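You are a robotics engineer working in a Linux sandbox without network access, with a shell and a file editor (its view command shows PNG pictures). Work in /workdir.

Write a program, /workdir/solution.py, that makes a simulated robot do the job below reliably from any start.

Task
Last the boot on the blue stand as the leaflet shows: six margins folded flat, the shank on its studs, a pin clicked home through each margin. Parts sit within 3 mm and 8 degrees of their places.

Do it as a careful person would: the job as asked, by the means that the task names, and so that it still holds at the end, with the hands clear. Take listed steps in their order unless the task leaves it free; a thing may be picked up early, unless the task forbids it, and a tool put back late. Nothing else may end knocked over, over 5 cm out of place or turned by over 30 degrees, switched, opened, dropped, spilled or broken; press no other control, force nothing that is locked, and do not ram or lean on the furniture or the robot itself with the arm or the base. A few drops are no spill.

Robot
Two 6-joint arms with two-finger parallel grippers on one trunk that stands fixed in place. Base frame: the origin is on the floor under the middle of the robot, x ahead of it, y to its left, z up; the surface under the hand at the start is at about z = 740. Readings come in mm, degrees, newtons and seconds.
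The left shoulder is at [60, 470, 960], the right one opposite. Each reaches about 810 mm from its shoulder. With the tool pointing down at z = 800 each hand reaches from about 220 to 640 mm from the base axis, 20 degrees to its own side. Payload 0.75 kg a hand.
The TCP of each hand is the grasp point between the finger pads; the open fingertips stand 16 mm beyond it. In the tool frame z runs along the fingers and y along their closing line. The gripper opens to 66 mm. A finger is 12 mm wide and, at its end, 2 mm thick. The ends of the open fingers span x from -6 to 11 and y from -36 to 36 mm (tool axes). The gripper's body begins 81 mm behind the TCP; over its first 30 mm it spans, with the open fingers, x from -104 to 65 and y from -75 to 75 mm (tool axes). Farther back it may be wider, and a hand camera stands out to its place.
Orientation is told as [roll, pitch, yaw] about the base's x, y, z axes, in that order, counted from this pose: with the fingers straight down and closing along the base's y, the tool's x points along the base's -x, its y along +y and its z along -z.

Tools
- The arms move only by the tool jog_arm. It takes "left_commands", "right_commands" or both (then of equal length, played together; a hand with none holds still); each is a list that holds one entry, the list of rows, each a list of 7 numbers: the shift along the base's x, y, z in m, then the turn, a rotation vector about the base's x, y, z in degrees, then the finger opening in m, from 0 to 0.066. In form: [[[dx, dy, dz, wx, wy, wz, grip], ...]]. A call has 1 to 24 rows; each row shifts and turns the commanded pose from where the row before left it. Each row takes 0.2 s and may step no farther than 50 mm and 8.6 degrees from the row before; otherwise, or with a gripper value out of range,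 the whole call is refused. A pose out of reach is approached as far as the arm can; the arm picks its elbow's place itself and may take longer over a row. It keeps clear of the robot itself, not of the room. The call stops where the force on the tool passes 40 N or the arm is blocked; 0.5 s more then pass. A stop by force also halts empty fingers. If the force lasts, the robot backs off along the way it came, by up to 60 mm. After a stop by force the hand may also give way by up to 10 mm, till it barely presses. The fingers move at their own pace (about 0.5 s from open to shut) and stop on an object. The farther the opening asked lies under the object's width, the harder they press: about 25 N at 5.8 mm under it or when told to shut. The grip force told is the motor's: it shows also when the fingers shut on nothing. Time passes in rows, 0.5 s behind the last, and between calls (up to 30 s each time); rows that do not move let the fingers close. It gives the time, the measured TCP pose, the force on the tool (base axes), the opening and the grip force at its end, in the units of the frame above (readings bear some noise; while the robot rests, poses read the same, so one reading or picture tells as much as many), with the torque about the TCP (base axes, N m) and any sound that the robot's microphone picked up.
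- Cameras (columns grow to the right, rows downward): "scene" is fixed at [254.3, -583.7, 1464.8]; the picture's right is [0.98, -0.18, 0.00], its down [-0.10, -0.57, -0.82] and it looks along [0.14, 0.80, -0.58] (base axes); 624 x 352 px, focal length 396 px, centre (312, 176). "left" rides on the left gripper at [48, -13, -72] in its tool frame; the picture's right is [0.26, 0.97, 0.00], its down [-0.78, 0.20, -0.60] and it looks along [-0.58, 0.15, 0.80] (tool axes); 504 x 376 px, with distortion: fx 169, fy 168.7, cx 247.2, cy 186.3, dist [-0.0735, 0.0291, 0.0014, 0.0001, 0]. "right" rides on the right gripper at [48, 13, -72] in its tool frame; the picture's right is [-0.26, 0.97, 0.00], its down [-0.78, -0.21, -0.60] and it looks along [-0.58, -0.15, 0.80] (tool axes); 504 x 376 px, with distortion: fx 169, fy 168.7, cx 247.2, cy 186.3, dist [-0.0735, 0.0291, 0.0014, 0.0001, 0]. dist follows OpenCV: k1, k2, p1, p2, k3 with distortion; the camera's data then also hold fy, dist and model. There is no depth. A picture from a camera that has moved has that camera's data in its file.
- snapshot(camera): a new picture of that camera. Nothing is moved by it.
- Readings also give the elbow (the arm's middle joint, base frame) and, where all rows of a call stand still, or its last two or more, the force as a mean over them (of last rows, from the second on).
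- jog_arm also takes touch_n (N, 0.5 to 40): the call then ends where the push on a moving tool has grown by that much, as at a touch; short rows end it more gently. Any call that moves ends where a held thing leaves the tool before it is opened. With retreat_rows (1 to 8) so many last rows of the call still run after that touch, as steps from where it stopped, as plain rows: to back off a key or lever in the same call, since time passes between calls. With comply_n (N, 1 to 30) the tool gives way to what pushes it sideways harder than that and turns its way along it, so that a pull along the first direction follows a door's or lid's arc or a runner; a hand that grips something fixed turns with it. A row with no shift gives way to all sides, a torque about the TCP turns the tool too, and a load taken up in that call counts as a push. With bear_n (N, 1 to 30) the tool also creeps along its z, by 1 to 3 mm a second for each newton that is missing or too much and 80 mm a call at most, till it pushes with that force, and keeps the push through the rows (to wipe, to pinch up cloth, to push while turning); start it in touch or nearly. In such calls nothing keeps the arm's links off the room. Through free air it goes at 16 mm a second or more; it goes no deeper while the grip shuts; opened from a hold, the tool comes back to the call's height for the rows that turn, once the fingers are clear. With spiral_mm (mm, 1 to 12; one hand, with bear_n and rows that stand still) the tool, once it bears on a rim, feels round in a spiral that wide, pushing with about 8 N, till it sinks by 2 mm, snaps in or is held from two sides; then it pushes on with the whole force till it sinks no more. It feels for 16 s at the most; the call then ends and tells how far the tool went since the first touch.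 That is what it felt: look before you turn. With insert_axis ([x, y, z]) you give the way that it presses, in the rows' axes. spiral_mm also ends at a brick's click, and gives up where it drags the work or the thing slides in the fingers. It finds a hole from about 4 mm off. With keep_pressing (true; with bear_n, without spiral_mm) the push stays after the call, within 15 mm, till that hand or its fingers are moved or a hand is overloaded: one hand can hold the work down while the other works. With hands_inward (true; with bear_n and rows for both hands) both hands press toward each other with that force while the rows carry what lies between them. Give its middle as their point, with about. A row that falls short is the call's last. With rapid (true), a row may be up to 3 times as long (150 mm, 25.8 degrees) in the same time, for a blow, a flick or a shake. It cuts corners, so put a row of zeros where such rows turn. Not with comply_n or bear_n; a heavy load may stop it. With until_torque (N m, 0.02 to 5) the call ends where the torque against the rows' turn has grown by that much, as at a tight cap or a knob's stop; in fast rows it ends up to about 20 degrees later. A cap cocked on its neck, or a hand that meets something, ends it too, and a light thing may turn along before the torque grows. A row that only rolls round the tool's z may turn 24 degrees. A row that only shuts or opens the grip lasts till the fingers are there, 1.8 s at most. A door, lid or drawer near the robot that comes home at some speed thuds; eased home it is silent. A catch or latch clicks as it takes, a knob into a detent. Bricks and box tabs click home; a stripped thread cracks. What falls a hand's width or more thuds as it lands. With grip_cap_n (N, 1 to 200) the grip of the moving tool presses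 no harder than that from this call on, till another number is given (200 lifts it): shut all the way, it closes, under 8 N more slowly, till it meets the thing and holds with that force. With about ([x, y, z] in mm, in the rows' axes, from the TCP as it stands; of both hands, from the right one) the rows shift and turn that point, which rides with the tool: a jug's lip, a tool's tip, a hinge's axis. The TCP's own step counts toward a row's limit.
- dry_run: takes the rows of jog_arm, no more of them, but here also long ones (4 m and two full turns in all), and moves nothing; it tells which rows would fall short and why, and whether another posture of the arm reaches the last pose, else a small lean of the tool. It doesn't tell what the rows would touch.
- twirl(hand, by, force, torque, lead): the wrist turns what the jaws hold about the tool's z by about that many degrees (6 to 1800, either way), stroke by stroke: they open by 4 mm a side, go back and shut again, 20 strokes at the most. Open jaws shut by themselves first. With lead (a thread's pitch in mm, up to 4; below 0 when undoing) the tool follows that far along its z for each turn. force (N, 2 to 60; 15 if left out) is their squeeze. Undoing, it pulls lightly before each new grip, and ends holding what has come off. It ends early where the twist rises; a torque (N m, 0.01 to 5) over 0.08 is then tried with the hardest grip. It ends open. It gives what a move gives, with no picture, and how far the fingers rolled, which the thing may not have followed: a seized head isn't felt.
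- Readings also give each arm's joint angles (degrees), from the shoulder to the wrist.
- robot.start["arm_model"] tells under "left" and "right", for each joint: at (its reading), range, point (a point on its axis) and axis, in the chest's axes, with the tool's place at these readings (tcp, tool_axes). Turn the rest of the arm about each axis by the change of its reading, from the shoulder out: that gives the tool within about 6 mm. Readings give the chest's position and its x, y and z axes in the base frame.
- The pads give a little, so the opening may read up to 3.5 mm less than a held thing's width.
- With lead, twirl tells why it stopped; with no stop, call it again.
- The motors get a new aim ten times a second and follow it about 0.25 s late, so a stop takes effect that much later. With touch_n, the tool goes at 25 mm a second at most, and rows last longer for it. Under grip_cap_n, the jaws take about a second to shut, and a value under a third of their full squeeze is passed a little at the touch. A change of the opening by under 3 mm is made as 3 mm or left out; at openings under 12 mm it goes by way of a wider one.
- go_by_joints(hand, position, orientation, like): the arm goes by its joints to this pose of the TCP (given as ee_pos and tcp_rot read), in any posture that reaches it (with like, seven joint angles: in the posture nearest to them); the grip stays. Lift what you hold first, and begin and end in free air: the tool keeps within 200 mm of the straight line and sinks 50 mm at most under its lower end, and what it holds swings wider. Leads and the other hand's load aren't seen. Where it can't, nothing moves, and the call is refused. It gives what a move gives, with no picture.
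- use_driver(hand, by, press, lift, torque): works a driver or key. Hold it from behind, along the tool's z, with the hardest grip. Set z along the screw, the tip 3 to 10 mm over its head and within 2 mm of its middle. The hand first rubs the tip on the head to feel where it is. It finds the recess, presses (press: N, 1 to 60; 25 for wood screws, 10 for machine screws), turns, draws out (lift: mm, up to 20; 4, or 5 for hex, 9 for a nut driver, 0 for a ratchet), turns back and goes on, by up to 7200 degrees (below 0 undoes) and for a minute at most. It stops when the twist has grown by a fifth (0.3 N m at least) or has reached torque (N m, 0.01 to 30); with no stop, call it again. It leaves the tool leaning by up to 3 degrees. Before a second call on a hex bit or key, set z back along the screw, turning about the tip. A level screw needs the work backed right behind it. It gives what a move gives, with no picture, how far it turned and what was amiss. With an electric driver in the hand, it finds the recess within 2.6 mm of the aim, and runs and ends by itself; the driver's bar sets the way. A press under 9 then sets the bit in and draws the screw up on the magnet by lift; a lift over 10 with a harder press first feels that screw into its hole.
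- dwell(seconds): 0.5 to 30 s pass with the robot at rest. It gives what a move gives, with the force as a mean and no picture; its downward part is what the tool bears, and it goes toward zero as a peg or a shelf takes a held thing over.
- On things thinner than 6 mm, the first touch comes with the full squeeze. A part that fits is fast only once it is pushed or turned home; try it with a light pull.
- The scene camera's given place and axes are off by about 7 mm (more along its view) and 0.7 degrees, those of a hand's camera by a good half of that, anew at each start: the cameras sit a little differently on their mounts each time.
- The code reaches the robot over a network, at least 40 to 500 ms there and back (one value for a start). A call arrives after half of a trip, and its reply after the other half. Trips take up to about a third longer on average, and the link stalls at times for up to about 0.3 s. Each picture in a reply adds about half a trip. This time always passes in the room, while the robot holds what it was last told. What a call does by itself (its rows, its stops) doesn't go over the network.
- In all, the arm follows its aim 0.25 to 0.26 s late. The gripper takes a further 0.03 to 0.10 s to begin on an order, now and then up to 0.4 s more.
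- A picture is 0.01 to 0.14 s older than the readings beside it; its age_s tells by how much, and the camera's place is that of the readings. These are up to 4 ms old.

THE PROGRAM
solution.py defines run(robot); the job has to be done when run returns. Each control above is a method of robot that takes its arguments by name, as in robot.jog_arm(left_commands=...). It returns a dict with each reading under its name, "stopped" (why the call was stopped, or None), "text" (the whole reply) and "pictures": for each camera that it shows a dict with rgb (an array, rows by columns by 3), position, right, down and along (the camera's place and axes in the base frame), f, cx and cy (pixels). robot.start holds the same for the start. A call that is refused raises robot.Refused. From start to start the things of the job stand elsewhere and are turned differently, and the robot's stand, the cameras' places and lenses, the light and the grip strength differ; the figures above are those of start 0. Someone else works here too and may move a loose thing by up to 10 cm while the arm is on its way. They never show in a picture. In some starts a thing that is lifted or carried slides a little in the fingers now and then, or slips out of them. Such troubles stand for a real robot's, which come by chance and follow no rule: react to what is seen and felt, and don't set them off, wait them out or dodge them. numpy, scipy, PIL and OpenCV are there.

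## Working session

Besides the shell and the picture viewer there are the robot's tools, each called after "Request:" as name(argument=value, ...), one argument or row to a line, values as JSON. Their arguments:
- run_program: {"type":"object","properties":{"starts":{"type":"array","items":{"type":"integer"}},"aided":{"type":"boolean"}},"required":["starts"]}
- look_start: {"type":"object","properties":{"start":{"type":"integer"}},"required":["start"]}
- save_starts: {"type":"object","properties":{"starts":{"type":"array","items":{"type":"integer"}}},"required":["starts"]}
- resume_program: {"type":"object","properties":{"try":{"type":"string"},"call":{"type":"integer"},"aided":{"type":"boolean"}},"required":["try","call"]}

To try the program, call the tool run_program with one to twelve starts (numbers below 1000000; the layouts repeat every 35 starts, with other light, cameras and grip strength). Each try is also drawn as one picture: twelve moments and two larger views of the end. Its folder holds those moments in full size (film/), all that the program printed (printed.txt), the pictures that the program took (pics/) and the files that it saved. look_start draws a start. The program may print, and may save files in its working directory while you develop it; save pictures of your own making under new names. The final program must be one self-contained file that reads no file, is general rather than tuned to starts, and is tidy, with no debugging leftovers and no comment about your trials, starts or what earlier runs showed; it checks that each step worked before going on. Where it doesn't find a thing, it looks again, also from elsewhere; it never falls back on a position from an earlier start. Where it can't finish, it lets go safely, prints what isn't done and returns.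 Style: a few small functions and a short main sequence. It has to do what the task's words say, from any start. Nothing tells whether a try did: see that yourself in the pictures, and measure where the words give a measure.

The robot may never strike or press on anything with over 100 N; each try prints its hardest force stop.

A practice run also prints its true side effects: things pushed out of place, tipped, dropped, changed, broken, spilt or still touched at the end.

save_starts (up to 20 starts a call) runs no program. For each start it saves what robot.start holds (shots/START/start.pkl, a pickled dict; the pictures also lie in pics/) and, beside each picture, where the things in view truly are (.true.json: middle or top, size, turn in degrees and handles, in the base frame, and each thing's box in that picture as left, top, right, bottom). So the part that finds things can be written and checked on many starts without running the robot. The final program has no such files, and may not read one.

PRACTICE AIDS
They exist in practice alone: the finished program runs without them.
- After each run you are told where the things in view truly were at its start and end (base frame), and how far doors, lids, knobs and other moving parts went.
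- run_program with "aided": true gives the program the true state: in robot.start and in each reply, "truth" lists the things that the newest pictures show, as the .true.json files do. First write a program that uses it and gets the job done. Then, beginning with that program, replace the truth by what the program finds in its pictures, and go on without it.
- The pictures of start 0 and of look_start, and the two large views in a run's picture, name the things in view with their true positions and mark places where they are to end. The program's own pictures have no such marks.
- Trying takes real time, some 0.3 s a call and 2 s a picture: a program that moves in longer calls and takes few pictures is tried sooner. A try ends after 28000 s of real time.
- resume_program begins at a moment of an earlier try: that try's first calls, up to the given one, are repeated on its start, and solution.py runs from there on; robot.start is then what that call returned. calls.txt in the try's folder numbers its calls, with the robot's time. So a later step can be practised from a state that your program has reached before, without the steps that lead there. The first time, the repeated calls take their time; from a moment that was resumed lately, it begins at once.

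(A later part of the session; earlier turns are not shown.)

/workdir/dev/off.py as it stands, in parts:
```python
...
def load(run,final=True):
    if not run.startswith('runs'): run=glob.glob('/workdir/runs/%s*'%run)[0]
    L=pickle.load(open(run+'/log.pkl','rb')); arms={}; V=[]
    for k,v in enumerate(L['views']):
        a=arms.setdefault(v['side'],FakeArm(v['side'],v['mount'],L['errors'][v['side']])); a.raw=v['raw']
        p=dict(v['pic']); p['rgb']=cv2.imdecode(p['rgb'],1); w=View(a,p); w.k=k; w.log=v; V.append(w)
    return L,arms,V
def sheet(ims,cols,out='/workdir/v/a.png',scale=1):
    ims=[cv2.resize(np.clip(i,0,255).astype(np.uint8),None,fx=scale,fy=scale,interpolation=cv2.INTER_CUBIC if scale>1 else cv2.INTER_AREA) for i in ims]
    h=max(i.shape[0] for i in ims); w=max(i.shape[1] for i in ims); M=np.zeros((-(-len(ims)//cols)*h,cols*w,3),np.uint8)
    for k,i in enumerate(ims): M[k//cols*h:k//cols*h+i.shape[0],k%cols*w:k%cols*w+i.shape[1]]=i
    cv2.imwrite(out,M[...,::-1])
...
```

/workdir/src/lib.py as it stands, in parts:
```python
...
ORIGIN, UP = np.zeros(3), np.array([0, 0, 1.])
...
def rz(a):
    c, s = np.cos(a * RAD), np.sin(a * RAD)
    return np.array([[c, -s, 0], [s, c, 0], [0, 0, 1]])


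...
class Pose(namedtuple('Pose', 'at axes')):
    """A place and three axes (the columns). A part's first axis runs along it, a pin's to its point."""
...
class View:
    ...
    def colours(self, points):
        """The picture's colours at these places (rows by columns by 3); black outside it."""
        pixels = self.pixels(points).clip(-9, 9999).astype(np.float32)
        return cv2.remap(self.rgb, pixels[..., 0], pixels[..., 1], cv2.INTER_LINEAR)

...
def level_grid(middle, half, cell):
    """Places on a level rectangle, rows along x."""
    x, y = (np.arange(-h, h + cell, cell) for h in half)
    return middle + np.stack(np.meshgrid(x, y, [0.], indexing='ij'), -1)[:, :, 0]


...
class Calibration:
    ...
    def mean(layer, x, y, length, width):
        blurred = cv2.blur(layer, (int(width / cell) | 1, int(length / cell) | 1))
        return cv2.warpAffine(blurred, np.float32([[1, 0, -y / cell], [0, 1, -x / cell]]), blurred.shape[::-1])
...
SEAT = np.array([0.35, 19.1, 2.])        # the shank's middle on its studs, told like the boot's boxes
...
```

Request:
run_program(
  starts=[1063,1066,1070,1071,1072,1073],
  aided=true,
)

```text
start 1063: the program ran to its end; ended at 1417 s after 747 calls; force stops 0; side effects: none; picture: runs/055_start1063/film.png
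truly, at the start (base frame, mm): steel shank middle [443.0, 30.0, 762.0], turned -90.0 degrees; red lasting pin middle [265.0, 95.0, 746.0], turned 114.0 degrees; red lasting pin middle [281.0, 214.0, 746.0], turned 103.0 degrees; red lasting pin middle [302.0, 140.0, 746.0], turned -18.0 degrees; red lasting pin middle [363.0, -125.0, 746.0], turned 73.0 degrees; red lasting pin middle [487.0, -93.0, 746.0], turned 105.0 degrees; red lasting pin middle [536.0, 67.0, 746.0], turned 6.0 degrees; near ball margin middle [374.0, 221.0, 926.0], turned to 77.9 degrees (shut 0.0, open 80.0); near waist margin middle [380.0, 274.0, 926.0], turned to 75.9 degrees (shut 0.0, open 80.0); far ball margin middle [450.0, 221.0, 926.0], turned to 76.6 degrees (shut 0.0, open 80.0); near heel margin middle [384.0, 327.0, 926.0], turned to 77.1 degrees (shut 0.0, open 80.0); far waist margin middle [446.0, 274.0, 926.0], turned to 74.1 degrees (shut 0.0, open 80.0); far heel margin middle [442.0, 327.0, 926.0], turned to 74.5 degrees (shut 0.0, open 80.0); pin block middle [398.0, 30.0, 750.0], turned -90.0 degrees; orange heel lift middle [410.0, -220.0, 744.0], turned -88.0 degrees; brown heel lift middle [319.0, -310.0, 744.0], turned -100.0 degrees
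truly, at the end (base frame, mm): steel shank middle [414.0, 293.0, 919.0], turned 90.0 degrees; red lasting pin middle [440.0, 221.0, 923.0], turned 97.0 degrees; red lasting pin middle [437.0, 274.0, 923.0], turned 87.0 degrees; red lasting pin middle [384.0, 222.0, 923.0], turned 126.0 degrees; red lasting pin middle [389.0, 274.0, 923.0], turned 52.0 degrees; red lasting pin middle [393.0, 326.0, 923.0], turned 104.0 degrees; red lasting pin middle [433.0, 327.0, 923.0], turned 31.0 degrees; near heel margin middle [391.0, 327.0, 917.0], turned to -0.0 degrees (shut 0.0, open 80.0); far heel margin middle [436.0, 327.0, 917.0], turned to -0.0 degrees (shut 0.0, open 80.0); near waist margin middle [387.0, 273.0, 917.0], turned to -0.0 degrees (shut 0.0, open 80.0); far waist margin middle [439.0, 273.0, 917.0], turned to -0.0 degrees (shut 0.0, open 80.0); near ball margin middle [382.0, 221.0, 917.0], turned to -0.0 degrees (shut 0.0, open 80.0); press bar middle [288.0, -495.0, 746.0], turned -90.0 degrees; far ball margin middle [443.0, 221.0, 917.0], turned to -0.0 degrees (shut 0.0, open 80.0); brown heel lift middle [319.0, -310.0, 744.0], turned -100.0 degrees; orange flannel middle [355.0, 659.0, 759.0], its own corners [[269.0, 655.0, 741.0], [362.0, 591.0, 742.0], [458.0, 658.0, 742.0], [292.0, 747.0, 745.0]], 30% lying open
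truly, parts that move: near ball margin turns from 0 (shut) to 80 (open) degrees: 77.9 at the start, -0 to 77.9 on the way, -0 at the end; near waist margin turns from 0 (shut) to 80 (open) degrees: 75.9 at the start, -0 to 75.9 on the way, -0 at the end; far ball margin turns from 0 (shut) to 80 (open) degrees: 76.6 at the start, -0 to 76.6 on the way, -0 at the end; near heel margin turns from 0 (shut) to 80 (open) degrees: 77.1 at the start, -0 to 77.1 on the way, -0 at the end; far waist margin turns from 0 (shut) to 80 (open) degrees: 74.1 at the start, -0 to 74.1 on the way, -0 at the end; far heel margin turns from 0 (shut) to 80 (open) degrees: 74.5 at the start, -0 to 74.5 on the way, -0 at the end
393.0, 324.0, 956.0] y104.0 t1
[729 1384s] spot_pin v135 by [ 0.2 -0.8  0. ] at [398.2 323.  926.8] TRUE [393.0, 326.0, 927.0] y104.0 t3
[731 1387s] TEXT ['heard: snap']
[732 1388s] click_in grip True CLICK  from [0. 0. 0.] 15:0.0,0.2,-0.8 18:0.1,0.2,-4.3
[732 1388s]   depth -0.4
[732 1388s] pin_sinks True h-90 t56 from [0.1 0.2] to [0.2 0.4] 6:7.0 9:4.8 12:4.4 15:3.3 18:-0.2 18:-0.2
[741 1405s] final [[24.7, -0.9, 12.1], [-23.7, -0.8, 12.1], [21.1, 52.8, 12.2], [-20.5, 52.4, 13.1], [27.5, -54.3, 11.8], [-29.0, -53.4, 12.0]]
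[747 1417s] DONE
[747 1417s] END real 936 s, cpu 61 s, 139 pictures

start 1066: the program ran to its end; ended at 1754 s after 805 calls; force stops 0; side effects: none; picture: runs/055_start1066/film.png
truly, at the start (base frame, mm): steel shank middle [478.0, 6.0, 762.0], turned -91.0 degrees; red lasting pin middle [418.0, -135.0, 746.0], turned 178.0 degrees; red lasting pin middle [285.0, -35.0, 746.0], turned -175.0 degrees; red lasting pin middle [295.0, 2.0, 746.0], turned 151.0 degrees; red lasting pin middle [392.0, -85.0, 746.0], turned 134.0 degrees; red lasting pin middle [256.0, 185.0, 746.0], turned 82.0 degrees; red lasting pin middle [332.0, -146.0, 746.0], turned -107.0 degrees; near ball margin middle [374.0, 171.0, 926.0], turned to 77.9 degrees (shut 0.0, open 80.0); near waist margin middle [380.0, 224.0, 926.0], turned to 75.9 degrees (shut 0.0, open 80.0); far ball margin middle [450.0, 171.0, 926.0], turned to 76.6 degrees (shut 0.0, open 80.0); near heel margin middle [384.0, 277.0, 926.0], turned to 77.1 degrees (shut 0.0, open 80.0); far waist margin middle [446.0, 224.0, 926.0], turned to 74.1 degrees (shut 0.0, open 80.0); far heel margin middle [442.0, 277.0, 926.0], turned to 74.5 degrees (shut 0.0, open 80.0); pin block middle [433.0, 7.0, 750.0], turned -91.0 degrees; orange heel lift middle [410.0, -270.0, 744.0], turned -88.0 degrees
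truly, at the end (base frame, mm): steel shank middle [412.0, 242.0, 921.0], turned 83.0 degrees; red lasting pin middle [393.0, 277.0, 923.0], turned 62.0 degrees; red lasting pin middle [437.0, 224.0, 923.0], turned 81.0 degrees; red lasting pin middle [433.0, 277.0, 923.0], turned 67.0 degrees; red lasting pin middle [389.0, 224.0, 923.0], turned 79.0 degrees; red lasting pin middle [440.0, 172.0, 923.0], turned 96.0 degrees; red lasting pin middle [384.0, 171.0, 923.0], turned 105.0 degrees; near heel margin middle [391.0, 277.0, 917.0], turned to -0.0 degrees (shut 0.0, open 80.0); far heel margin middle [435.0, 277.0, 917.0], turned to -0.0 degrees (shut 0.0, open 80.0); near waist margin middle [387.0, 223.0, 917.0], turned to -0.0 degrees (shut 0.0, open 80.0); far waist margin middle [439.0, 223.0, 917.0], turned to -0.0 degrees (shut 0.0, open 80.0); near ball margin middle [382.0, 171.0, 917.0], turned to -0.0 degrees (shut 0.0, open 80.0); press bar middle [288.0, -545.0, 746.0], turned -90.0 degrees; brown heel lift middle [319.0, -360.0, 744.0], turned -100.0 degrees; far ball margin middle [443.0, 171.0, 917.0], turned to -0.0 degrees (shut 0.0, open 80.0); orange heel lift middle [410.0, -270.0, 744.0], turned -88.0 degrees
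truly, parts that move: near ball margin turns from 0 (shut) to 80 (open) degrees: 77.9 at the start, -0 to 77.9 on the way, -0 at the end; near waist margin turns from 0 (shut) to 80 (open) degrees: 75.9 at the start, -0 to 75.9 on the way, -0 at the end; far ball margin turns from 0 (shut) to 80 (open) degrees: 76.6 at the start, -0 to 76.6 on the way, -0 at the end; near heel margin turns from 0 (shut) to 80 (open) degrees: 77.1 at the start, -0 to 77.1 on the way, -0 at the end; far waist margin turns from 0 (shut) to 80 (open) degrees: 74.1 at the start, -0 to 74.1 on the way, -0 at the end; far heel margin turns from 0 (shut) to 80 (open) degrees: 74.5 at the start, -0 to 74.5 on the way, -0 at the end
1
[787 1716s] spot_pin v137 by [ 0.  -0.3 -0. ] at [401.  275.8 926.9] TRUE [393.0, 277.0, 928.0] y62.0 t1
[790 1721s] TEXT ['heard: snap']
[791 1723s] click_in grip True CLICK  from [0. 0. 0.] 15:-0.1,0.3,-0.1 18:-0.1,0.2,-0.6 21:-0.3,0.3,-3.8
[791 1723s]   depth -0.8
[791 1723s] pin_sinks True h-89 t54 from [ 0.1 -0.2] to [-0.3  0.5] 6:7.4 9:5.2 12:4.3 15:3.8 18:3.3 21:0.2 21:-0.8
[800 1742s] final [[24.1, -0.9, 12.5], [20.7, 52.8, 13.2], [-20.0, 52.8, 13.6], [-23.8, -0.6, 12.4], [27.6, -53.1, 12.5], [-29.4, -54.1, 11.9]]
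[805 1754s] DONE
[805 1754s] END real 1105 s, cpu 71 s, 141 pictures

start 1070: the program ran to its end; ended at 1738 s after 871 calls; force stops 0; side effects: none; picture: runs/055_start1070/film.png
truly, at the start (base frame, mm): steel shank middle [493.0, -70.0, 762.0], turned -90.0 degrees; red lasting pin middle [311.0, -219.0, 746.0], turned -108.0 degrees; red lasting pin middle [546.0, -3.0, 746.0], turned 87.0 degrees; red lasting pin middle [330.0, -36.0, 746.0], turned -3.0 degrees; red lasting pin middle [343.0, 11.0, 746.0], turned -79.0 degrees; red lasting pin middle [471.0, -198.0, 746.0], turned 80.0 degrees; red lasting pin middle [300.0, -151.0, 746.0], turned -41.0 degrees; near ball margin middle [424.0, 121.0, 926.0], turned to 77.9 degrees (shut 0.0, open 80.0); near waist margin middle [430.0, 174.0, 926.0], turned to 75.9 degrees (shut 0.0, open 80.0); near heel margin middle [434.0, 227.0, 926.0], turned to 77.1 degrees (shut 0.0, open 80.0); far ball margin middle [500.0, 121.0, 926.0], turned to 76.6 degrees (shut 0.0, open 80.0); far waist margin middle [496.0, 174.0, 926.0], turned to 74.1 degrees (shut 0.0, open 80.0); far heel margin middle [492.0, 227.0, 926.0], turned to 74.5 degrees (shut 0.0, open 80.0); pin block middle [448.0, -70.0, 750.0], turned -90.0 degrees; orange heel lift middle [460.0, -320.0, 744.0], turned -88.0 degrees
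truly, at the end (base frame, mm): steel shank middle [464.0, 194.0, 919.0], turned 90.0 degrees; red lasting pin middle [487.0, 174.0, 923.0], turned 124.0 degrees; red lasting pin middle [443.0, 227.0, 923.0], turned -5.0 degrees; red lasting pin middle [483.0, 227.0, 923.0], turned 79.0 degrees; red lasting pin middle [434.0, 121.0, 923.0], turned -150.0 degrees; red lasting pin middle [439.0, 174.0, 923.0], turned 91.0 degrees; red lasting pin middle [490.0, 121.0, 923.0], turned -121.0 degrees; near heel margin middle [441.0, 227.0, 917.0], turned to -0.0 degrees (shut 0.0, open 80.0); orange flannel middle [404.0, 559.0, 759.0], its own corners [[318.0, 555.0, 741.0], [412.0, 491.0, 742.0], [508.0, 558.0, 742.0], [342.0, 647.0, 745.0]], 30% lying open; far heel margin middle [485.0, 227.0, 917.0], turned to -0.0 degrees (shut 0.0, open 80.0); brown heel lift middle [369.0, -410.0, 744.0], turned -100.0 degrees; near waist margin middle [437.0, 173.0, 917.0], turned to -0.0 degrees (shut 0.0, open 80.0); press bar middle [338.0, -595.0, 746.0], turned -90.0 degrees; far waist margin middle [489.0, 173.0, 917.0], turned to -0.0 degrees (shut 0.0, open 80.0); near ball margin middle [432.0, 121.0, 917.0], turned to -0.0 degrees (shut 0.0, open 80.0); orange heel lift middle [460.0, -320.0, 744.0], turned -88.0 degrees
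truly, parts that move: near ball margin turns from 0 (shut) to 80 (open) degrees: 77.9 at the start, -0 to 77.9 on the way, -0 at the end; near waist margin turns from 0 (shut) to 80 (open) degrees: 75.9 at the start, -0 to 75.9 on the way, -0 at the end; near heel margin turns from 0 (shut) to 80 (open) degrees: 77.1 at the start, -0 to 77.1 on the way, -0 at the end; far ball margin turns from 0 (shut) to 80 (open) degrees: 76.6 at the start, -0 to 76.6 on the way, -0 at the end; far waist margin turns from 0 (shut) to 80 (open) degrees: 74.1 at the start, -0 to 74.1 on the way, -0 at the end; far heel margin turns from 0 (shut) to 80 (open) degrees: 74.5 at the start, -0 to 74.5 on the way, -0 at the end
444.0, 224.0, 954.0] y-5.0 t1
[854 1708s] spot_pin v158 by [ 0.3 -0.8 -0. ] at [448.1 224.2 926.8] TRUE [443.0, 226.0, 927.0] y-5.0 t2
[856 1711s] TEXT ['heard: snap']
[857 1713s] click_in grip True CLICK  from [0. 0. 0.] 15:-0.1,0.0,-3.1 18:-0.0,0.3,-4.3
[857 1713s]   depth -0.6
[857 1713s] pin_sinks True h-89 t55 from [0.2 0.4] to [0.4 0.6] 6:8.0 9:5.7 12:4.3 15:0.9 18:-0.3 18:-0.3
[866 1728s] final [[23.9, -0.4, 12.8], [-23.8, -0.2, 12.6], [-20.3, 52.2, 13.7], [20.7, 52.6, 12.1], [-27.8, -56.9, 9.2], [27.3, -53.6, 11.8]]
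[871 1738s] DONE
[871 1738s] END real 1090 s, cpu 70 s, 162 pictures

start 1071: the program ran to its end; ended at 1649 s after 840 calls; force stops 1, the hardest at 40 N; side effects: none; picture: runs/055_start1071/film.png
truly, at the start (base frame, mm): steel shank middle [443.0, 80.0, 762.0], turned -90.0 degrees; red lasting pin middle [466.0, -50.0, 746.0], turned 123.0 degrees; red lasting pin middle [271.0, 30.0, 746.0], turned -81.0 degrees; red lasting pin middle [326.0, 216.0, 746.0], turned -178.0 degrees; red lasting pin middle [265.0, 216.0, 746.0], turned -160.0 degrees; red lasting pin middle [450.0, -3.0, 746.0], turned 20.0 degrees; red lasting pin middle [415.0, -51.0, 746.0], turned -112.0 degrees; near waist margin middle [380.0, 324.0, 926.0], turned to 75.9 degrees (shut 0.0, open 80.0); near heel margin middle [384.0, 377.0, 926.0], turned to 77.1 degrees (shut 0.0, open 80.0); near ball margin middle [374.0, 271.0, 926.0], turned to 77.9 degrees (shut 0.0, open 80.0); far waist margin middle [446.0, 324.0, 926.0], turned to 74.1 degrees (shut 0.0, open 80.0); far heel margin middle [442.0, 377.0, 926.0], turned to 74.5 degrees (shut 0.0, open 80.0); far ball margin middle [450.0, 271.0, 926.0], turned to 76.6 degrees (shut 0.0, open 80.0); pin block middle [398.0, 80.0, 750.0], turned -90.0 degrees; orange heel lift middle [410.0, -170.0, 744.0], turned -88.0 degrees; brown heel lift middle [319.0, -260.0, 744.0], turned -100.0 degrees
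truly, at the end (base frame, mm): steel shank middle [413.0, 344.0, 919.0], turned 90.0 degrees; red lasting pin middle [393.0, 377.0, 923.0], turned -16.0 degrees; red lasting pin middle [440.0, 271.0, 923.0], turned -163.0 degrees; red lasting pin middle [433.0, 377.0, 923.0], turned 32.0 degrees; red lasting pin middle [437.0, 325.0, 923.0], turned 150.0 degrees; red lasting pin middle [389.0, 324.0, 923.0], turned -100.0 degrees; red lasting pin middle [384.0, 272.0, 923.0], turned 125.0 degrees; near heel margin middle [391.0, 377.0, 917.0], turned to -0.0 degrees (shut 0.0, open 80.0); far heel margin middle [435.0, 377.0, 917.0], turned to -0.0 degrees (shut 0.0, open 80.0); near waist margin middle [387.0, 323.0, 917.0], turned to -0.0 degrees (shut 0.0, open 80.0); far waist margin middle [439.0, 323.0, 917.0], turned to -0.0 degrees (shut 0.0, open 80.0); near ball margin middle [382.0, 271.0, 917.0], turned to -0.0 degrees (shut 0.0, open 80.0); far ball margin middle [443.0, 271.0, 917.0], turned to -0.0 degrees (shut 0.0, open 80.0); press bar middle [288.0, -445.0, 746.0], turned -90.0 degrees; orange heel lift middle [320.0, -630.0, 744.0], turned -83.0 degrees; brown heel lift middle [319.0, -260.0, 744.0], turned -100.0 degrees
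truly, parts that move: near waist margin turns from 0 (shut) to 80 (open) degrees: 75.9 at the start, -0 to 75.9 on the way, -0 at the end; near heel margin turns from 0 (shut) to 80 (open) degrees: 77.1 at the start, -0 to 77.1 on the way, -0 at the end; near ball margin turns from 0 (shut) to 80 (open) degrees: 77.9 at the start, -0 to 77.9 on the way, -0 at the end; far waist margin turns from 0 (shut) to 80 (open) degrees: 74.1 at the start, -0 to 74.1 on the way, -0 at the end; far heel margin turns from 0 (shut) to 80 (open) degrees: 74.5 at the start, -0 to 74.5 on the way, -0 at the end; far ball margin turns from 0 (shut) to 80 (open) degrees: 76.6 at the start, -0 to 76.6 on the way, -0 at the end
6.0 t1
[822 1617s] spot_pin v165 by [ 0.  -0.5  0. ] at [398.5 374.3 927.2] TRUE [393.0, 377.0, 928.0] y-16.0 t2
[825 1621s] TEXT ['heard: snap']
[826 1622s] click_in grip True CLICK  from [0. 0. 0.] 15:0.2,0.0,-0.6 18:0.2,0.1,-1.1 21:-0.0,0.0,-4.8
[826 1622s]   depth -0.6
[826 1622s] pin_sinks True h-90 t54 from [0.6 0.3] to [0.3 0.7] 6:7.3 9:5.4 12:4.3 15:3.6 18:3.1 21:-0.6 21:-0.6
[835 1639s] final [[-23.9, -1.0, 13.0], [23.9, 0.2, 12.7], [19.9, 52.4, 13.2], [-29.0, -54.0, 12.2], [26.7, -53.8, 12.9], [-19.2, 52.4, 13.1]]
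[840 1649s] DONE
[840 1649s] END real 1058 s, cpu 70 s, 169 pictures

start 1072: the program ran to its end; ended at 1575 s after 773 calls; force stops 0; side effects: none; picture: runs/055_start1072/film.png
truly, at the start (base frame, mm): steel shank middle [443.0, -20.0, 762.0], turned -90.0 degrees; red lasting pin middle [493.0, 62.0, 746.0], turned 129.0 degrees; red lasting pin middle [328.0, 175.0, 746.0], turned 153.0 degrees; red lasting pin middle [534.0, -42.0, 746.0], turned -12.0 degrees; red lasting pin middle [329.0, -134.0, 746.0], turned 121.0 degrees; red lasting pin middle [273.0, -54.0, 746.0], turned -108.0 degrees; red lasting pin middle [534.0, 82.0, 746.0], turned -105.0 degrees; near heel margin middle [384.0, 277.0, 926.0], turned to 77.1 degrees (shut 0.0, open 80.0); near waist margin middle [380.0, 224.0, 926.0], turned to 75.9 degrees (shut 0.0, open 80.0); far heel margin middle [442.0, 277.0, 926.0], turned to 74.5 degrees (shut 0.0, open 80.0); far waist margin middle [446.0, 224.0, 926.0], turned to 74.1 degrees (shut 0.0, open 80.0); near ball margin middle [374.0, 171.0, 926.0], turned to 77.9 degrees (shut 0.0, open 80.0); far ball margin middle [450.0, 171.0, 926.0], turned to 76.6 degrees (shut 0.0, open 80.0); pin block middle [398.0, -20.0, 750.0], turned -90.0 degrees; orange heel lift middle [410.0, -270.0, 744.0], turned -88.0 degrees; black top piece middle [498.0, -270.0, 744.0], turned -98.0 degrees
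truly, at the end (base frame, mm): steel shank middle [413.0, 244.0, 919.0], turned 90.0 degrees; red lasting pin middle [441.0, 171.0, 923.0], turned 100.0 degrees; red lasting pin middle [389.0, 224.0, 923.0], turned 80.0 degrees; red lasting pin middle [393.0, 277.0, 923.0], turned 78.0 degrees; red lasting pin middle [384.0, 171.0, 923.0], turned 126.0 degrees; red lasting pin middle [433.0, 277.0, 923.0], turned -164.0 degrees; red lasting pin middle [437.0, 224.0, 923.0], turned 147.0 degrees; near heel margin middle [391.0, 277.0, 917.0], turned to -0.0 degrees (shut 0.0, open 80.0); far heel margin middle [435.0, 277.0, 917.0], turned to -0.0 degrees (shut 0.0, open 80.0); near waist margin middle [387.0, 223.0, 917.0], turned to -0.0 degrees (shut 0.0, open 80.0); press bar middle [288.0, -545.0, 746.0], turned -90.0 degrees; far waist margin middle [439.0, 223.0, 917.0], turned to -0.0 degrees (shut 0.0, open 80.0); brown heel lift middle [319.0, -360.0, 744.0], turned -100.0 degrees; orange flannel middle [354.0, 609.0, 759.0], its own corners [[269.0, 605.0, 741.0], [362.0, 541.0, 742.0], [458.0, 608.0, 742.0], [292.0, 697.0, 745.0]], 30% lying open; near ball margin middle [382.0, 171.0, 917.0], turned to -0.0 degrees (shut 0.0, open 80.0); far ball margin middle [443.0, 171.0, 917.0], turned to -0.0 degrees (shut 0.0, open 80.0)
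truly, parts that move: near heel margin turns from 0 (shut) to 80 (open) degrees: 77.1 at the start, -0 to 77.1 on the way, -0 at the end; near waist margin turns from 0 (shut) to 80 (open) degrees: 75.9 at the start, -0 to 75.9 on the way, -0 at the end; far heel margin turns from 0 (shut) to 80 (open) degrees: 74.5 at the start, -0 to 74.5 on the way, -0 at the end; far waist margin turns from 0 (shut) to 80 (open) degrees: 74.1 at the start, -0 to 74.1 on the way, -0 at the end; near ball margin turns from 0 (shut) to 80 (open) degrees: 77.9 at the start, -0 to 77.9 on the way, -0 at the end; far ball margin turns from 0 (shut) to 80 (open) degrees: 76.6 at the start, -0 to 76.6 on the way, -0 at the end
.0 t2
[754 1541s] spot_pin v126 by [ 0.3 -0.2 -0. ] at [393.8 277.7 926.6] TRUE [393.0, 277.0, 928.0] y78.0 t1
[757 1545s] TEXT ['heard: snap']
[758 1547s] click_in grip True CLICK  from [0. 0. 0.] 15:0.1,0.1,-0.3 18:0.3,0.3,-0.9 21:0.1,0.2,-4.3
[758 1547s]   depth -1.1
[758 1547s] pin_sinks True h-90 t54 from [-0.  -0.2] to [0.2 0.3] 6:6.8 9:4.7 12:3.9 15:3.6 18:3.0 21:-0.5 21:-0.9
[767 1564s] final [[24.3, -0.1, 12.4], [-23.7, -0.3, 12.2], [20.9, 52.5, 12.3], [-20.7, 52.6, 13.4], [-29.0, -54.4, 11.2], [27.6, -53.7, 12.0]]
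[773 1575s] DONE
[773 1575s] END real 1019 s, cpu 69 s, 130 pictures

start 1073: the program ran to its end; ended at 2379 s after 1185 calls; force stops 0; side effects: none; picture: runs/055_start1073/film.png
truly, at the start (base frame, mm): steel shank middle [543.0, -20.0, 762.0], turned -90.0 degrees; red lasting pin middle [387.0, 13.0, 746.0], turned 1.0 degrees; red lasting pin middle [521.0, -109.0, 746.0], turned 15.0 degrees; red lasting pin middle [392.0, 125.0, 746.0], turned 16.0 degrees; red lasting pin middle [344.0, -113.0, 746.0], turned 21.0 degrees; red lasting pin middle [505.0, 8.0, 752.0], turned -174.0 degrees; red lasting pin middle [411.0, -110.0, 746.0], turned -161.0 degrees; near ball margin middle [474.0, 171.0, 926.0], turned to 77.9 degrees (shut 0.0, open 80.0); near waist margin middle [480.0, 224.0, 926.0], turned to 75.9 degrees (shut 0.0, open 80.0); near heel margin middle [484.0, 277.0, 926.0], turned to 77.1 degrees (shut 0.0, open 80.0); far ball margin middle [550.0, 171.0, 926.0], turned to 76.6 degrees (shut 0.0, open 80.0); far waist margin middle [546.0, 224.0, 926.0], turned to 74.1 degrees (shut 0.0, open 80.0); far heel margin middle [542.0, 277.0, 926.0], turned to 74.5 degrees (shut 0.0, open 80.0); pin block middle [498.0, -20.0, 750.0], turned -90.0 degrees; orange heel lift middle [510.0, -270.0, 744.0], turned -88.0 degrees; brown heel lift middle [419.0, -360.0, 744.0], turned -100.0 degrees
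truly, at the end (base frame, mm): steel shank middle [513.0, 243.0, 919.0], turned -90.0 degrees; red lasting pin middle [537.0, 224.0, 923.0], turned 105.0 degrees; red lasting pin middle [489.0, 224.0, 923.0], turned 142.0 degrees; red lasting pin middle [533.0, 277.0, 923.0], turned 15.0 degrees; red lasting pin middle [540.0, 172.0, 923.0], turned 99.0 degrees; red lasting pin middle [493.0, 277.0, 923.0], turned 74.0 degrees; red lasting pin middle [484.0, 171.0, 923.0], turned 104.0 degrees; near heel margin middle [491.0, 277.0, 917.0], turned to -0.0 degrees (shut 0.0, open 80.0); far heel margin middle [535.0, 277.0, 917.0], turned to -0.0 degrees (shut 0.0, open 80.0); near waist margin middle [487.0, 223.0, 917.0], turned to -0.0 degrees (shut 0.0, open 80.0); orange flannel middle [454.0, 609.0, 759.0], its own corners [[369.0, 605.0, 741.0], [462.0, 541.0, 742.0], [558.0, 608.0, 742.0], [392.0, 697.0, 745.0]], 30% lying open; press bar middle [388.0, -545.0, 746.0], turned -90.0 degrees; far waist margin middle [539.0, 223.0, 917.0], turned to -0.0 degrees (shut 0.0, open 80.0); near ball margin middle [482.0, 171.0, 917.0], turned to -0.0 degrees (shut 0.0, open 80.0); brown heel lift middle [419.0, -360.0, 744.0], turned -100.0 degrees; far ball margin middle [543.0, 171.0, 917.0], turned to -0.0 degrees (shut 0.0, open 80.0)
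truly, parts that move: near ball margin turns from 0 (shut) to 80 (open) degrees: 77.9 at the start, -0 to 77.9 on the way, -0 at the end; near waist margin turns from 0 (shut) to 80 (open) degrees: 75.9 at the start, -0 to 75.9 on the way, -0 at the end; near heel margin turns from 0 (shut) to 80 (open) degrees: 77.1 at the start, -0 to 77.1 on the way, -0 at the end; far ball margin turns from 0 (shut) to 80 (open) degrees: 76.6 at the start, -0 to 76.6 on the way, -0 at the end; far waist margin turns from 0 (shut) to 80 (open) degrees: 74.1 at the start, -0 to 74.1 on the way, -0 at the end; far heel margin turns from 0 (shut) to 80 (open) degrees: 74.5 at the start, -0 to 74.5 on the way, -0 at the end
1167 2349s] spot_pin v218 by [ 0.2  0.  -0. ] at [491.3 278.1 927.4] TRUE [493.0, 277.0, 928.0] y74.0 t1
[1170 2353s] TEXT ['heard: snap']
[1171 2354s] click_in grip True CLICK  from [0. 0. 0.] 15:0.2,0.1,-1.0 18:0.3,0.1,-1.8 21:0.3,0.2,-5.7
[1171 2354s]   depth -1.4
[1171 2354s] pin_sinks True h-89 t54 from [-0.2 -0. ] to [0.2 0.6] 6:6.9 9:5.2 12:4.4 15:3.6 18:2.8 21:-1.1 21:-1.2
[1180 2369s] final [[20.5, 52.5, 11.9], [-23.7, -0.2, 11.5], [-19.9, 52.9, 12.0], [23.4, 0.4, 14.1], [27.2, -52.7, 12.3], [-28.9, -54.2, 11.3]]
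[1185 2379s] DONE
[1185 2379s] END real 1404 s, cpu 86 s, 222 pictures
```

```bash
cd /workdir && cp final_v3.py solution.py; for r in runs/055_*; do echo == $r; grep '^\[' $r/printed.txt | grep 'MESS\|TROUBLE\|swept\|NOT\|miss\|stopped' | cut -c1-230; done; echo; grep '^\[' runs/055_start1066/printed.txt | sed -n '/locate_shank/,/locate_pin/p' | cut -c1-200
```

```text
== runs/055_start1063
[68 151s] swept from [299. 138. 747.]
[68 151s] MESS pair [299. 138. 747.] [270.  87. 747.]
[106 237s] swept from [ 360. -134.  747.]
[106 237s] MESS pair [ 360. -134.  747.] [ 489. -105.  747.]
[144 325s] swept from [534.  59. 747.]
[144 325s] MESS wall [534.  59. 747.] 44 0
[144 325s]   TROUBLE in cheapest no hand gets behind the pin
[171 377s] MESS truth v65 {(265.0, 95.0, 746.0): 114.0, (281.0, 214.0, 746.0): 103.0, (284.0, 101.0, 746.0): -117.0, (388.0, -134.0, 746.0): -58.0, (487.0, -93.0, 746.0): 105.0, (567.0, 66.0, 746.0): -65.0}
[383 749s]   TROUBLE in locate_pin a pin is not plain to see
== runs/055_start1066
[63 160s] swept from [298. -35. 746.]
[63 160s] MESS pair [298. -35. 746.] [307.  -1. 746.]
[103 258s] swept from [ 430. -137.  746.]
[103 258s] MESS pair [ 430. -137.  746.] [403. -91. 747.]
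[146 365s] swept from [ 340. -142.  746.]
[146 365s] MESS wall [ 340. -142.  746.] 92 270
[146 365s]   TROUBLE in cheapest no hand gets behind the pin
[175 431s] MESS truth v65 {(411.0, -101.0, 746.0): 90.0, (288.0, -14.0, 746.0): 91.0, (296.0, 4.0, 746.0): 62.0, (394.0, -83.0, 746.0): 44.0, (256.0, 185.0, 746.0): 82.0, (333.0, -240.0, 746.0): -13.0}
[328 714s]   TROUBLE in set_shank the shank has slipped
== runs/055_start1070
[67 152s] swept from [346.  15. 747.]
[67 152s] MESS pair [346.  15. 747.] [329. -37. 746.]
[103 236s] swept from [ 300. -148.  746.]
[103 236s] MESS pair [ 300. -148.  746.] [ 316. -215.  746.]
[142 328s] swept from [ 473. -206.  747.]
[142 328s] MESS wall [ 473. -206.  747.] 76 90
[150 347s] swept from [548. -12. 748.]
[150 347s] MESS wall [548. -12. 748.] 20 195
[159 367s] swept from [325. -11. 747.]
[159 367s] MESS wall [325. -11. 747.] 50 345
[188 425s] MESS truth v65 {(310.0, -227.0, 746.0): -29.0, (526.0, -10.0, 746.0): -177.0, (330.0, -40.0, 746.0): -96.0, (358.0, -31.0, 746.0): -28.0, (467.0, -129.0, 746.0): 170.0, (311.0, -206.0, 746.0): -130.0}
[376 770s]   TROUBLE in locate_pin a pin is not plain to see
[751 1498s] take NOT HELD right h68 t35
[757 1516s]   TROUBLE in locate_pin a pin is not plain to see
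== runs/055_start1071
[65 140s] swept from [415. -49. 748.]
[65 140s] MESS pair [415. -49. 748.] [445.  -9. 747.]
[107 234s] swept from [273. 217. 747.]
[107 234s] MESS pair [273. 217. 747.] [335. 214. 748.]
[144 316s] swept from [468. -60. 747.]
[144 316s] MESS wall [468. -60. 747.] 62 0
[155 343s] swept from [270.  35. 748.]
[155 343s] MESS wall [270.  35. 748.] 48 0
[183 397s] MESS truth v65 {(528.0, -46.0, 746.0): 77.0, (313.0, 27.0, 746.0): 2.0, (327.0, 207.0, 746.0): -82.0, (315.0, 213.0, 746.0): -50.0, (443.0, 16.0, 746.0): -72.0, (438.0, -11.0, 746.0): -10.0}
[417 816s] TEXT ['stopped in row 1 (left hand): the force on the tool passed its limit at 40 N (the readings are from after the stop); the commanded pose is now the measured one']
[458 879s]   TROUBLE in locate_pin a pin is not plain to see
[499 967s]   TROUBLE in locate_pin a pin is not plain to see
[566 1114s]   TROUBLE in locate_pin a pin is not plain to see
== runs/055_start1072
[67 142s] swept from [499.  59. 747.]
[67 142s] MESS pair [499.  59. 747.] [537.  88. 748.]
[105 226s] swept from [ 335. -139.  747.]
[105 226s] MESS pair [ 335. -139.  747.] [ 291. -135.  747.]
[143 315s] swept from [335. 173. 748.]
[143 315s] MESS wall [335. 173. 748.] 26 0
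[154 346s] swept from [532. -40. 746.]
[154 346s] MESS wall [532. -40. 746.] 50 180
[192 421s] MESS truth v65 {(521.0, 83.0, 746.0): -141.0, (349.0, 169.0, 746.0): 60.0, (481.0, -51.0, 746.0): 100.0, (277.0, -138.0, 746.0): -10.0, (541.0, 81.0, 746.0): -14.0, (293.0, -129.0, 746.0): -165.0}
== runs/055_start1073
[71 152s] swept from [ 418. -105.  745.]
[71 152s] MESS pair [ 418. -105.  745.] [ 340. -112.  744.]
[114 254s] swept from [388. 126. 747.]
[114 254s] MESS pair [388. 126. 747.] [382.  15. 746.]
[152 344s] swept from [401.  81. 746.]
[152 344s] MESS wall [401.  81. 746.] 48 300
[165 376s] swept from [ 518. -107.  746.]
[165 376s] MESS wall [ 518. -107.  746.] 34 75
[175 404s] swept from [ 387. -124.  745.]
[175 404s] MESS wall [ 387. -124.  745.] 66 60
[204 464s] MESS truth v67 {(387.0, 13.0, 746.0): 1.0, (517.0, -81.0, 746.0): 110.0, (415.0, 65.0, 746.0): -60.0, (344.0, -113.0, 746.0): 21.0, (513.0, 15.0, 752.0): -174.0, (421.0, -77.0, 746.0): -41.0}
[677 1304s] fit_pin miss 0.72 [516.4  11.7 752. ] y-88 e0
[693 1333s] take NOT HELD left h172 t-35
[719 1387s] take NOT HELD left h-6 t35
[742 1435s] take NOT HELD left h-6 t35
[767 1488s] take NOT HELD left h174 t-35
[786 1536s] take NOT HELD left h-6 t35
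[794 1559s]   TROUBLE in set_pin the left hand gets no good grip on the pin
[833 1641s] fit_pin miss 0.78 [512.   14.9 752. ] y-86 e0
[847 1668s] take NOT HELD left h-6 t35
[873 1722s] take NOT HELD left h175 t-35
[898 1778s] take NOT HELD left h176 t-35
[911 1818s]   TROUBLE in spot_pin the pin is not where it was
[945 1882s]   TROUBLE in cheapest no hand gets behind the pin
[998 1993s] take NOT HELD left h175 t-35
[1011 2032s]   TROUBLE in spot_pin the pin is not where it was
[1050 2114s] fit_pin miss 0.78 [512.2  14.9 752. ] y95 e0
[1062 2140s] take NOT HELD left h175 t-35
[1087 2193s] take NOT HELD left h-5 t35
[1113 2248s] take NOT HELD left h175 t-35

[247 585s] locate_shank v69 [484.4   3.5 763. ] y-92 e0 TRUE [478.0, 6.0, 762.0] y-91.0 t0
[251 600s]   best_shank 1 2.77 [484.5   6.  763. ] y-92 e0
[251 600s] spot_shank v70 by [-2.5 -0.   0. ]
[272 628s] take left h-92 t20 w11.9 held [ 2.8 -0.  14.3] a160 TRUE [478.0, 6.0, 762.0] y-91.0 t0
[275 638s]   best_shank 1 1.63 [422.4 237.8 947.9] y90 e1
[275 638s] spot_shank v71 by [-4.  -0.5 -0. ]
[281 648s]   touch left [925.4]
[281 648s] shank_sinks False 7.4 at [-0.6  0.7]
[288 658s]   touch left [925.2]
[288 658s] shank_sinks False 7.2 at [ 0.2 -0.6]
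[294 667s]   touch left [925.3]
[294 667s] shank_sinks False 7.3 at [1.1 1.6]
[303 679s]   touch left [925.0]
[303 679s] shank_sinks False 7.0 at [ 0.1 -3. ]
[306 682s]   best_shank 1 2.22 [421.6 242.3 931.7] y90 e1
[306 682s] spot_shank v72 by [ 4. -0.  0.]
[314 693s]   touch left [924.9]
[314 693s] shank_sinks False 6.9 at [-0.3  4.2]
[323 706s]   touch left [920.1, 920.0]
[323 706s] shank_sinks True 2.0 at [-2.1 -1.2]
[326 711s] caught False at [-4.4  2.9  1.9]
[328 714s]   TROUBLE in set_shank the shank has slipped
[336 731s]   touch left [741.1, 740.9]
[339 736s] lay_down left h80 t20 [305.2  94.5 742. ] y80 e0
[368 804s]   best_shank 13 0.78 [298.7  94.  762. ] y-99 e0
[368 804s]   best_shank 13 2.04 [301.   95.7 742. ] y-99 e0
[368 804s]   best_shank 13 0.61 [419.6 283.1 921. ] y-93 e0
[368 804s] survey v85 shank [301.   95.7 742. ] y-99 e0 block [485.5   4.8 762. ] y-92 e0 pins [[423.0, -102.0, 746.0], [406.0, -90.0, 748.0], [339.0, -237.0, 746.0], [308.0, -0.0, 746.0], [301.0, -14
[375 834s]   best_shank 2 2.72 [301.   95.7 744. ] y-99 e0
[375 834s]   best_shank 2 2.97 [300.9  95.2 745. ] y-99 e0
[375 834s] locate_shank v87 [300.9  95.2 745. ] y-99 e0 TRUE [294.0, 96.0, 742.0] y81.0 t180
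[377 839s]   best_shank 1 2.53 [301.4  95.1 745. ] y-99 e0
[377 839s] spot_shank v88 by [0.  0.5 0. ]
[384 850s]   touch left [739.4, 739.4]
[387 855s] take left h81 t10 w11.9 held [ 6.  -0.  14.4] a-11 TRUE [294.0, 96.0, 742.0] y81.0 t180
[389 860s]   best_shank 1 2.05 [421.1 240.7 944.8] y-90 e0
[389 860s] spot_shank v89 by [-0.5  0.   0. ]
[394 869s]   touch left [918.3, 918.4]
[394 869s] shank_sinks True 0.4 at [-0.1  0.5]
[397 874s] caught True at [ 0.4 -0.4  0.7]
[409 895s]   touch left [921.4, 921.4]
[418 913s]   best_shank 3 1.76 [421.9 241.6 919. ] y-90 e0
[418 913s] stud_shows v90 True
[418 913s] stud_shows v90 True
[424 931s] locate_pin v94 [263.5 178.7 745. ] y83 e0 shaft [0.22, 0.19, 0.01, 0.0] TRUE [256.0, 185.0, 746.0] y82.0 t90
```

```bash
cd /workdir/dev && cat > h6.py <<'E'
from off import *
L,arms,V=load('055_start1066'); last=None; boot=Pose(*L['boot'])
for v in V:
    T=[t for t in v.log['truth'] or [] if 'shank' in t['name']]
    if T:
        s=(tuple(T[0]['centre']),T[0]['yaw'],T[0]['tilt'])
        if s!=last: print(v.k,v.log['call'],v.log['by'],s); last=s
E
python3 h6.py
```

```text
0 3 find_boot<calibrate_on_boot ((478.0, 6.0, 762.0), -91.0, 0)
71 275 look_at_hold<seek ((414.0, 245.0, 947.0), 90.0, 2)
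72 306 look_at_hold<seek ((414.0, 245.0, 932.0), 90.0, 0)
73 343 look<boot_views ((294.0, 96.0, 742.0), 81.0, 180)
89 389 look_at_hold<seek ((414.0, 242.0, 945.0), 90.0, 180)
90 414 look<boot_views ((413.0, 243.0, 919.0), 90.0, 180)
114 592 look<locate_pin ((417.0, 243.0, 920.0), 95.0, 169)
138 796 look<boot_views ((412.0, 242.0, 921.0), 83.0, 166)
```

```bash
cd /workdir/dev && cat > h7.py <<'E'
from off import *
L,arms,V=load('055_start1066'); ims=[]
def strip(v,c,yaw,cell=0.25,half=(13,56)):
    im=v.colours(Pose(np.array(c,float),rz(yaw-90))(level_grid(ORIGIN,half,cell))).clip(0,255).astype(np.uint8); cv2.putText(im,str(v.k),(3,14),0,.5,(255,255,0),1); return im
for k,c,y in ((68,(484.4,3.5,763),-92),(69,(484.4,3.5,763),-92),(70,(484.4,3.5,763),-92),(71,(422.4,237.8,947.9),90),(72,(421.6,242.3,931.7),90),(73,(300.9,95.2,745),-99),(86,(300.9,95.2,745),-99),(87,(300.9,95.2,745),-99),(88,(300.9,95.2,745),-99),(89,(421.1,240.7,944.8),90),(90,(421.9,241.6,919),90),(91,(421.9,241.6,919),90),(92,(421.9,241.6,919),90),(138,(421.9,241.6,919),90),(139,(421.9,241.6,919),90)):
    ims.append(strip(V[k],c,y))
L,arms,V=load('055_start1063'); boot=Pose(*L['boot'])
ks=[v.k for v in V if 'boot_views' in v.log['by']]; print(ks)
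for k in ks[-6:]: ims.append(strip(V[k],boot(SEAT+UP),90))
sheet(ims,3)
E
python3 h7.py; grep -l 'shank' ../runs/049*/printed.txt ../runs/051*/printed.txt | xargs grep shank; grep -c 'shank has slipped' ../runs/04[4-9]*/printed.txt ../runs/05*/printed.txt | grep -v ':0'
```

```text
[27, 28, 29, 40, 41, 42, 53, 54, 55, 75, 76, 77, 86, 87, 88, 136, 137, 138]
../runs/049_start1051/printed.txt:set_shank, attempt 1: the shank is not on its studs
../runs/049_start1054/printed.txt:set_shank, attempt 1: the shank has slipped
../runs/049_start1062/printed.txt:set_shank, attempt 1: the shank does not go in
../runs/051_start1067/printed.txt:set_shank, attempt 1: the shank has slipped
../runs/051_start1068/printed.txt:set_shank, attempt 1: the shank is not where it was
../runs/045_start1047/printed.txt:1
../runs/047_start1044/printed.txt:1
../runs/047_start701/printed.txt:1
../runs/049_start1054/printed.txt:1
../runs/050_start1054/printed.txt:2
../runs/051_start1067/printed.txt:1
../runs/055_start1066/printed.txt:2
```

View /workdir/v/a.png

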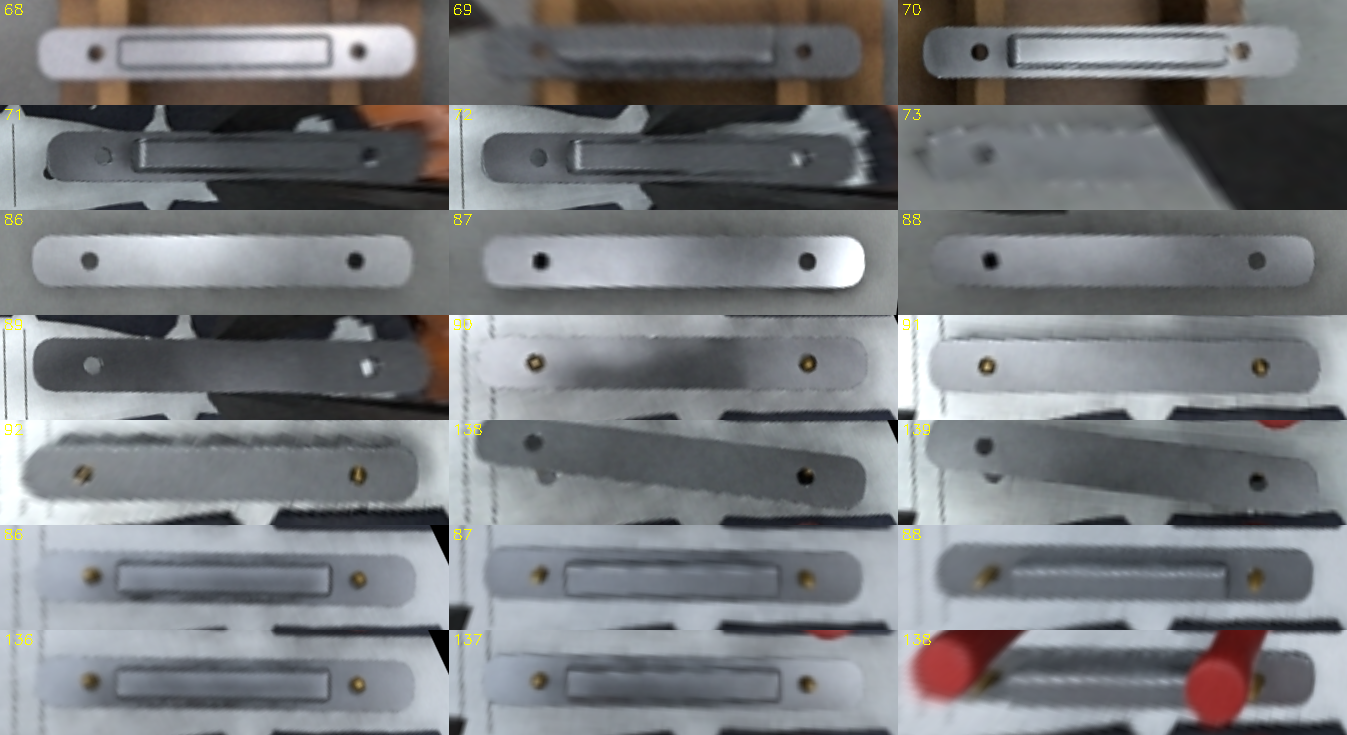

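```bash
cd /workdir && cat > dev/ribs.py <<'E'
# the middle one of the three last sole pictures of each try, cropped
import json,glob,os,sys,cv2,numpy as np
ims=[]
for run in [r for p in sys.argv[1:] for r in sorted(glob.glob('/workdir/runs/%s*'%p))]:
    for f in sorted(glob.glob(run+'/pics/*left.json'),key=lambda f:-int(os.path.basename(f).split('_')[0])):
        j=json.load(open(f)); im=cv2.imread(f[:-5]+'.png'); c=im[110:250,170:340].astype(int)
        if 1030<j['position'][2]<1070 and j['right'][1]>0.75 and (c.min(2)>150).mean()>0.08 and ((c[...,2]-c[...,1])>50).mean()>0.01:
            im=cv2.resize(im[120:230,150:360],None,fx=1.5,fy=1.5,interpolation=cv2.INTER_CUBIC)
            cv2.putText(im,run[-4:]+' '+os.path.basename(f)[:-10],(2,14),0,.5,(0,255,255),1); ims.append(im); break
    else: print('none',run)
while len(ims)%4: ims.append(0*ims[0])
cv2.imwrite('/workdir/v/b.png',np.vstack([np.hstack(ims[i:i+4]) for i in range(0,len(ims),4)]))
E
python3 dev/ribs.py 049 051
```

```text
(no output)
```

View /workdir/v/b.png

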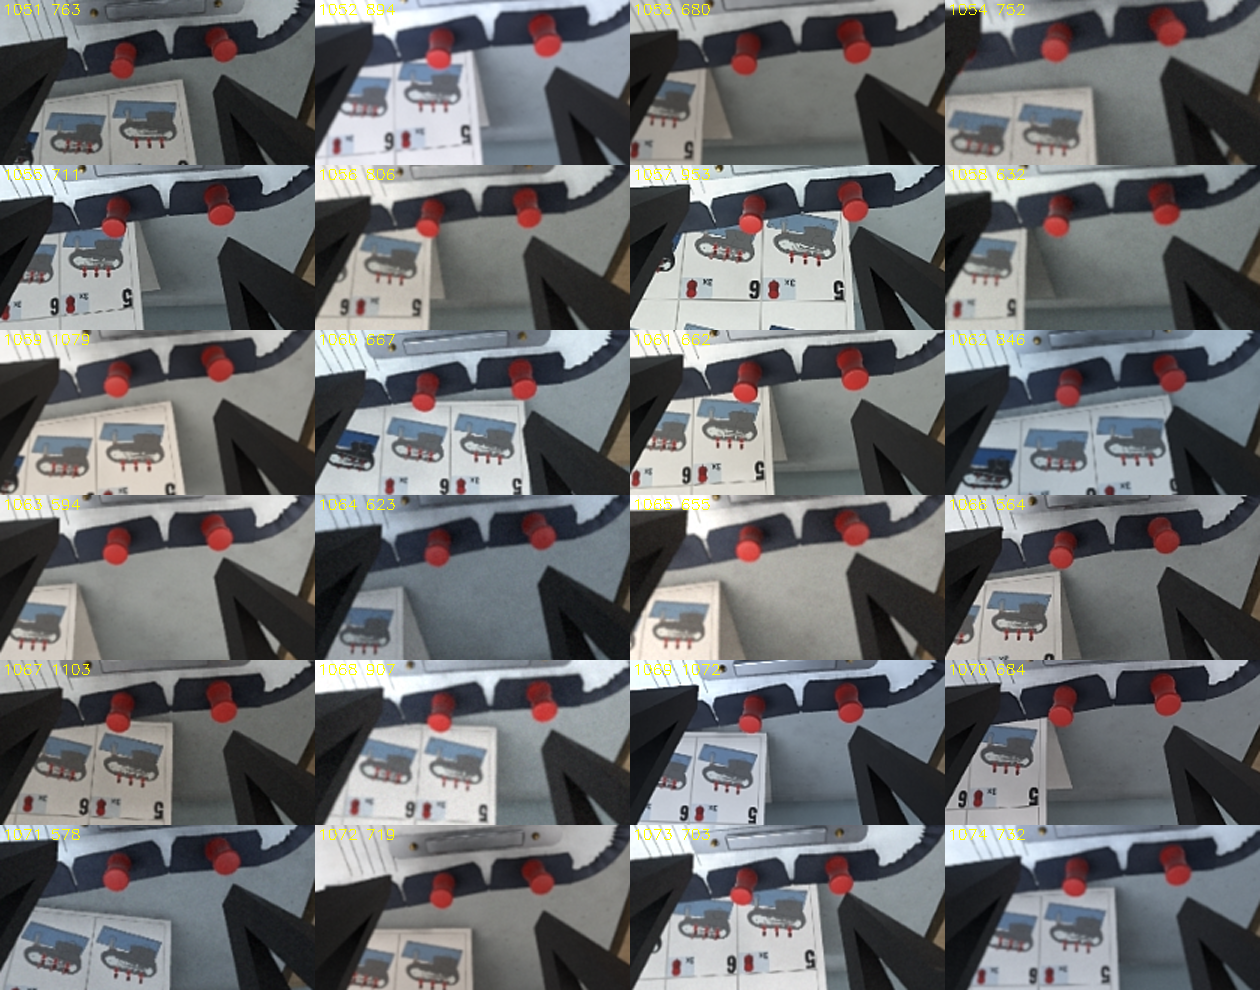

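```bash
cd /workdir && sed -i 's/im\[120:230,150:360\]/im[65:175,150:360]/' dev/ribs.py && python3 dev/ribs.py 049 051
```

```text
(no output)
```

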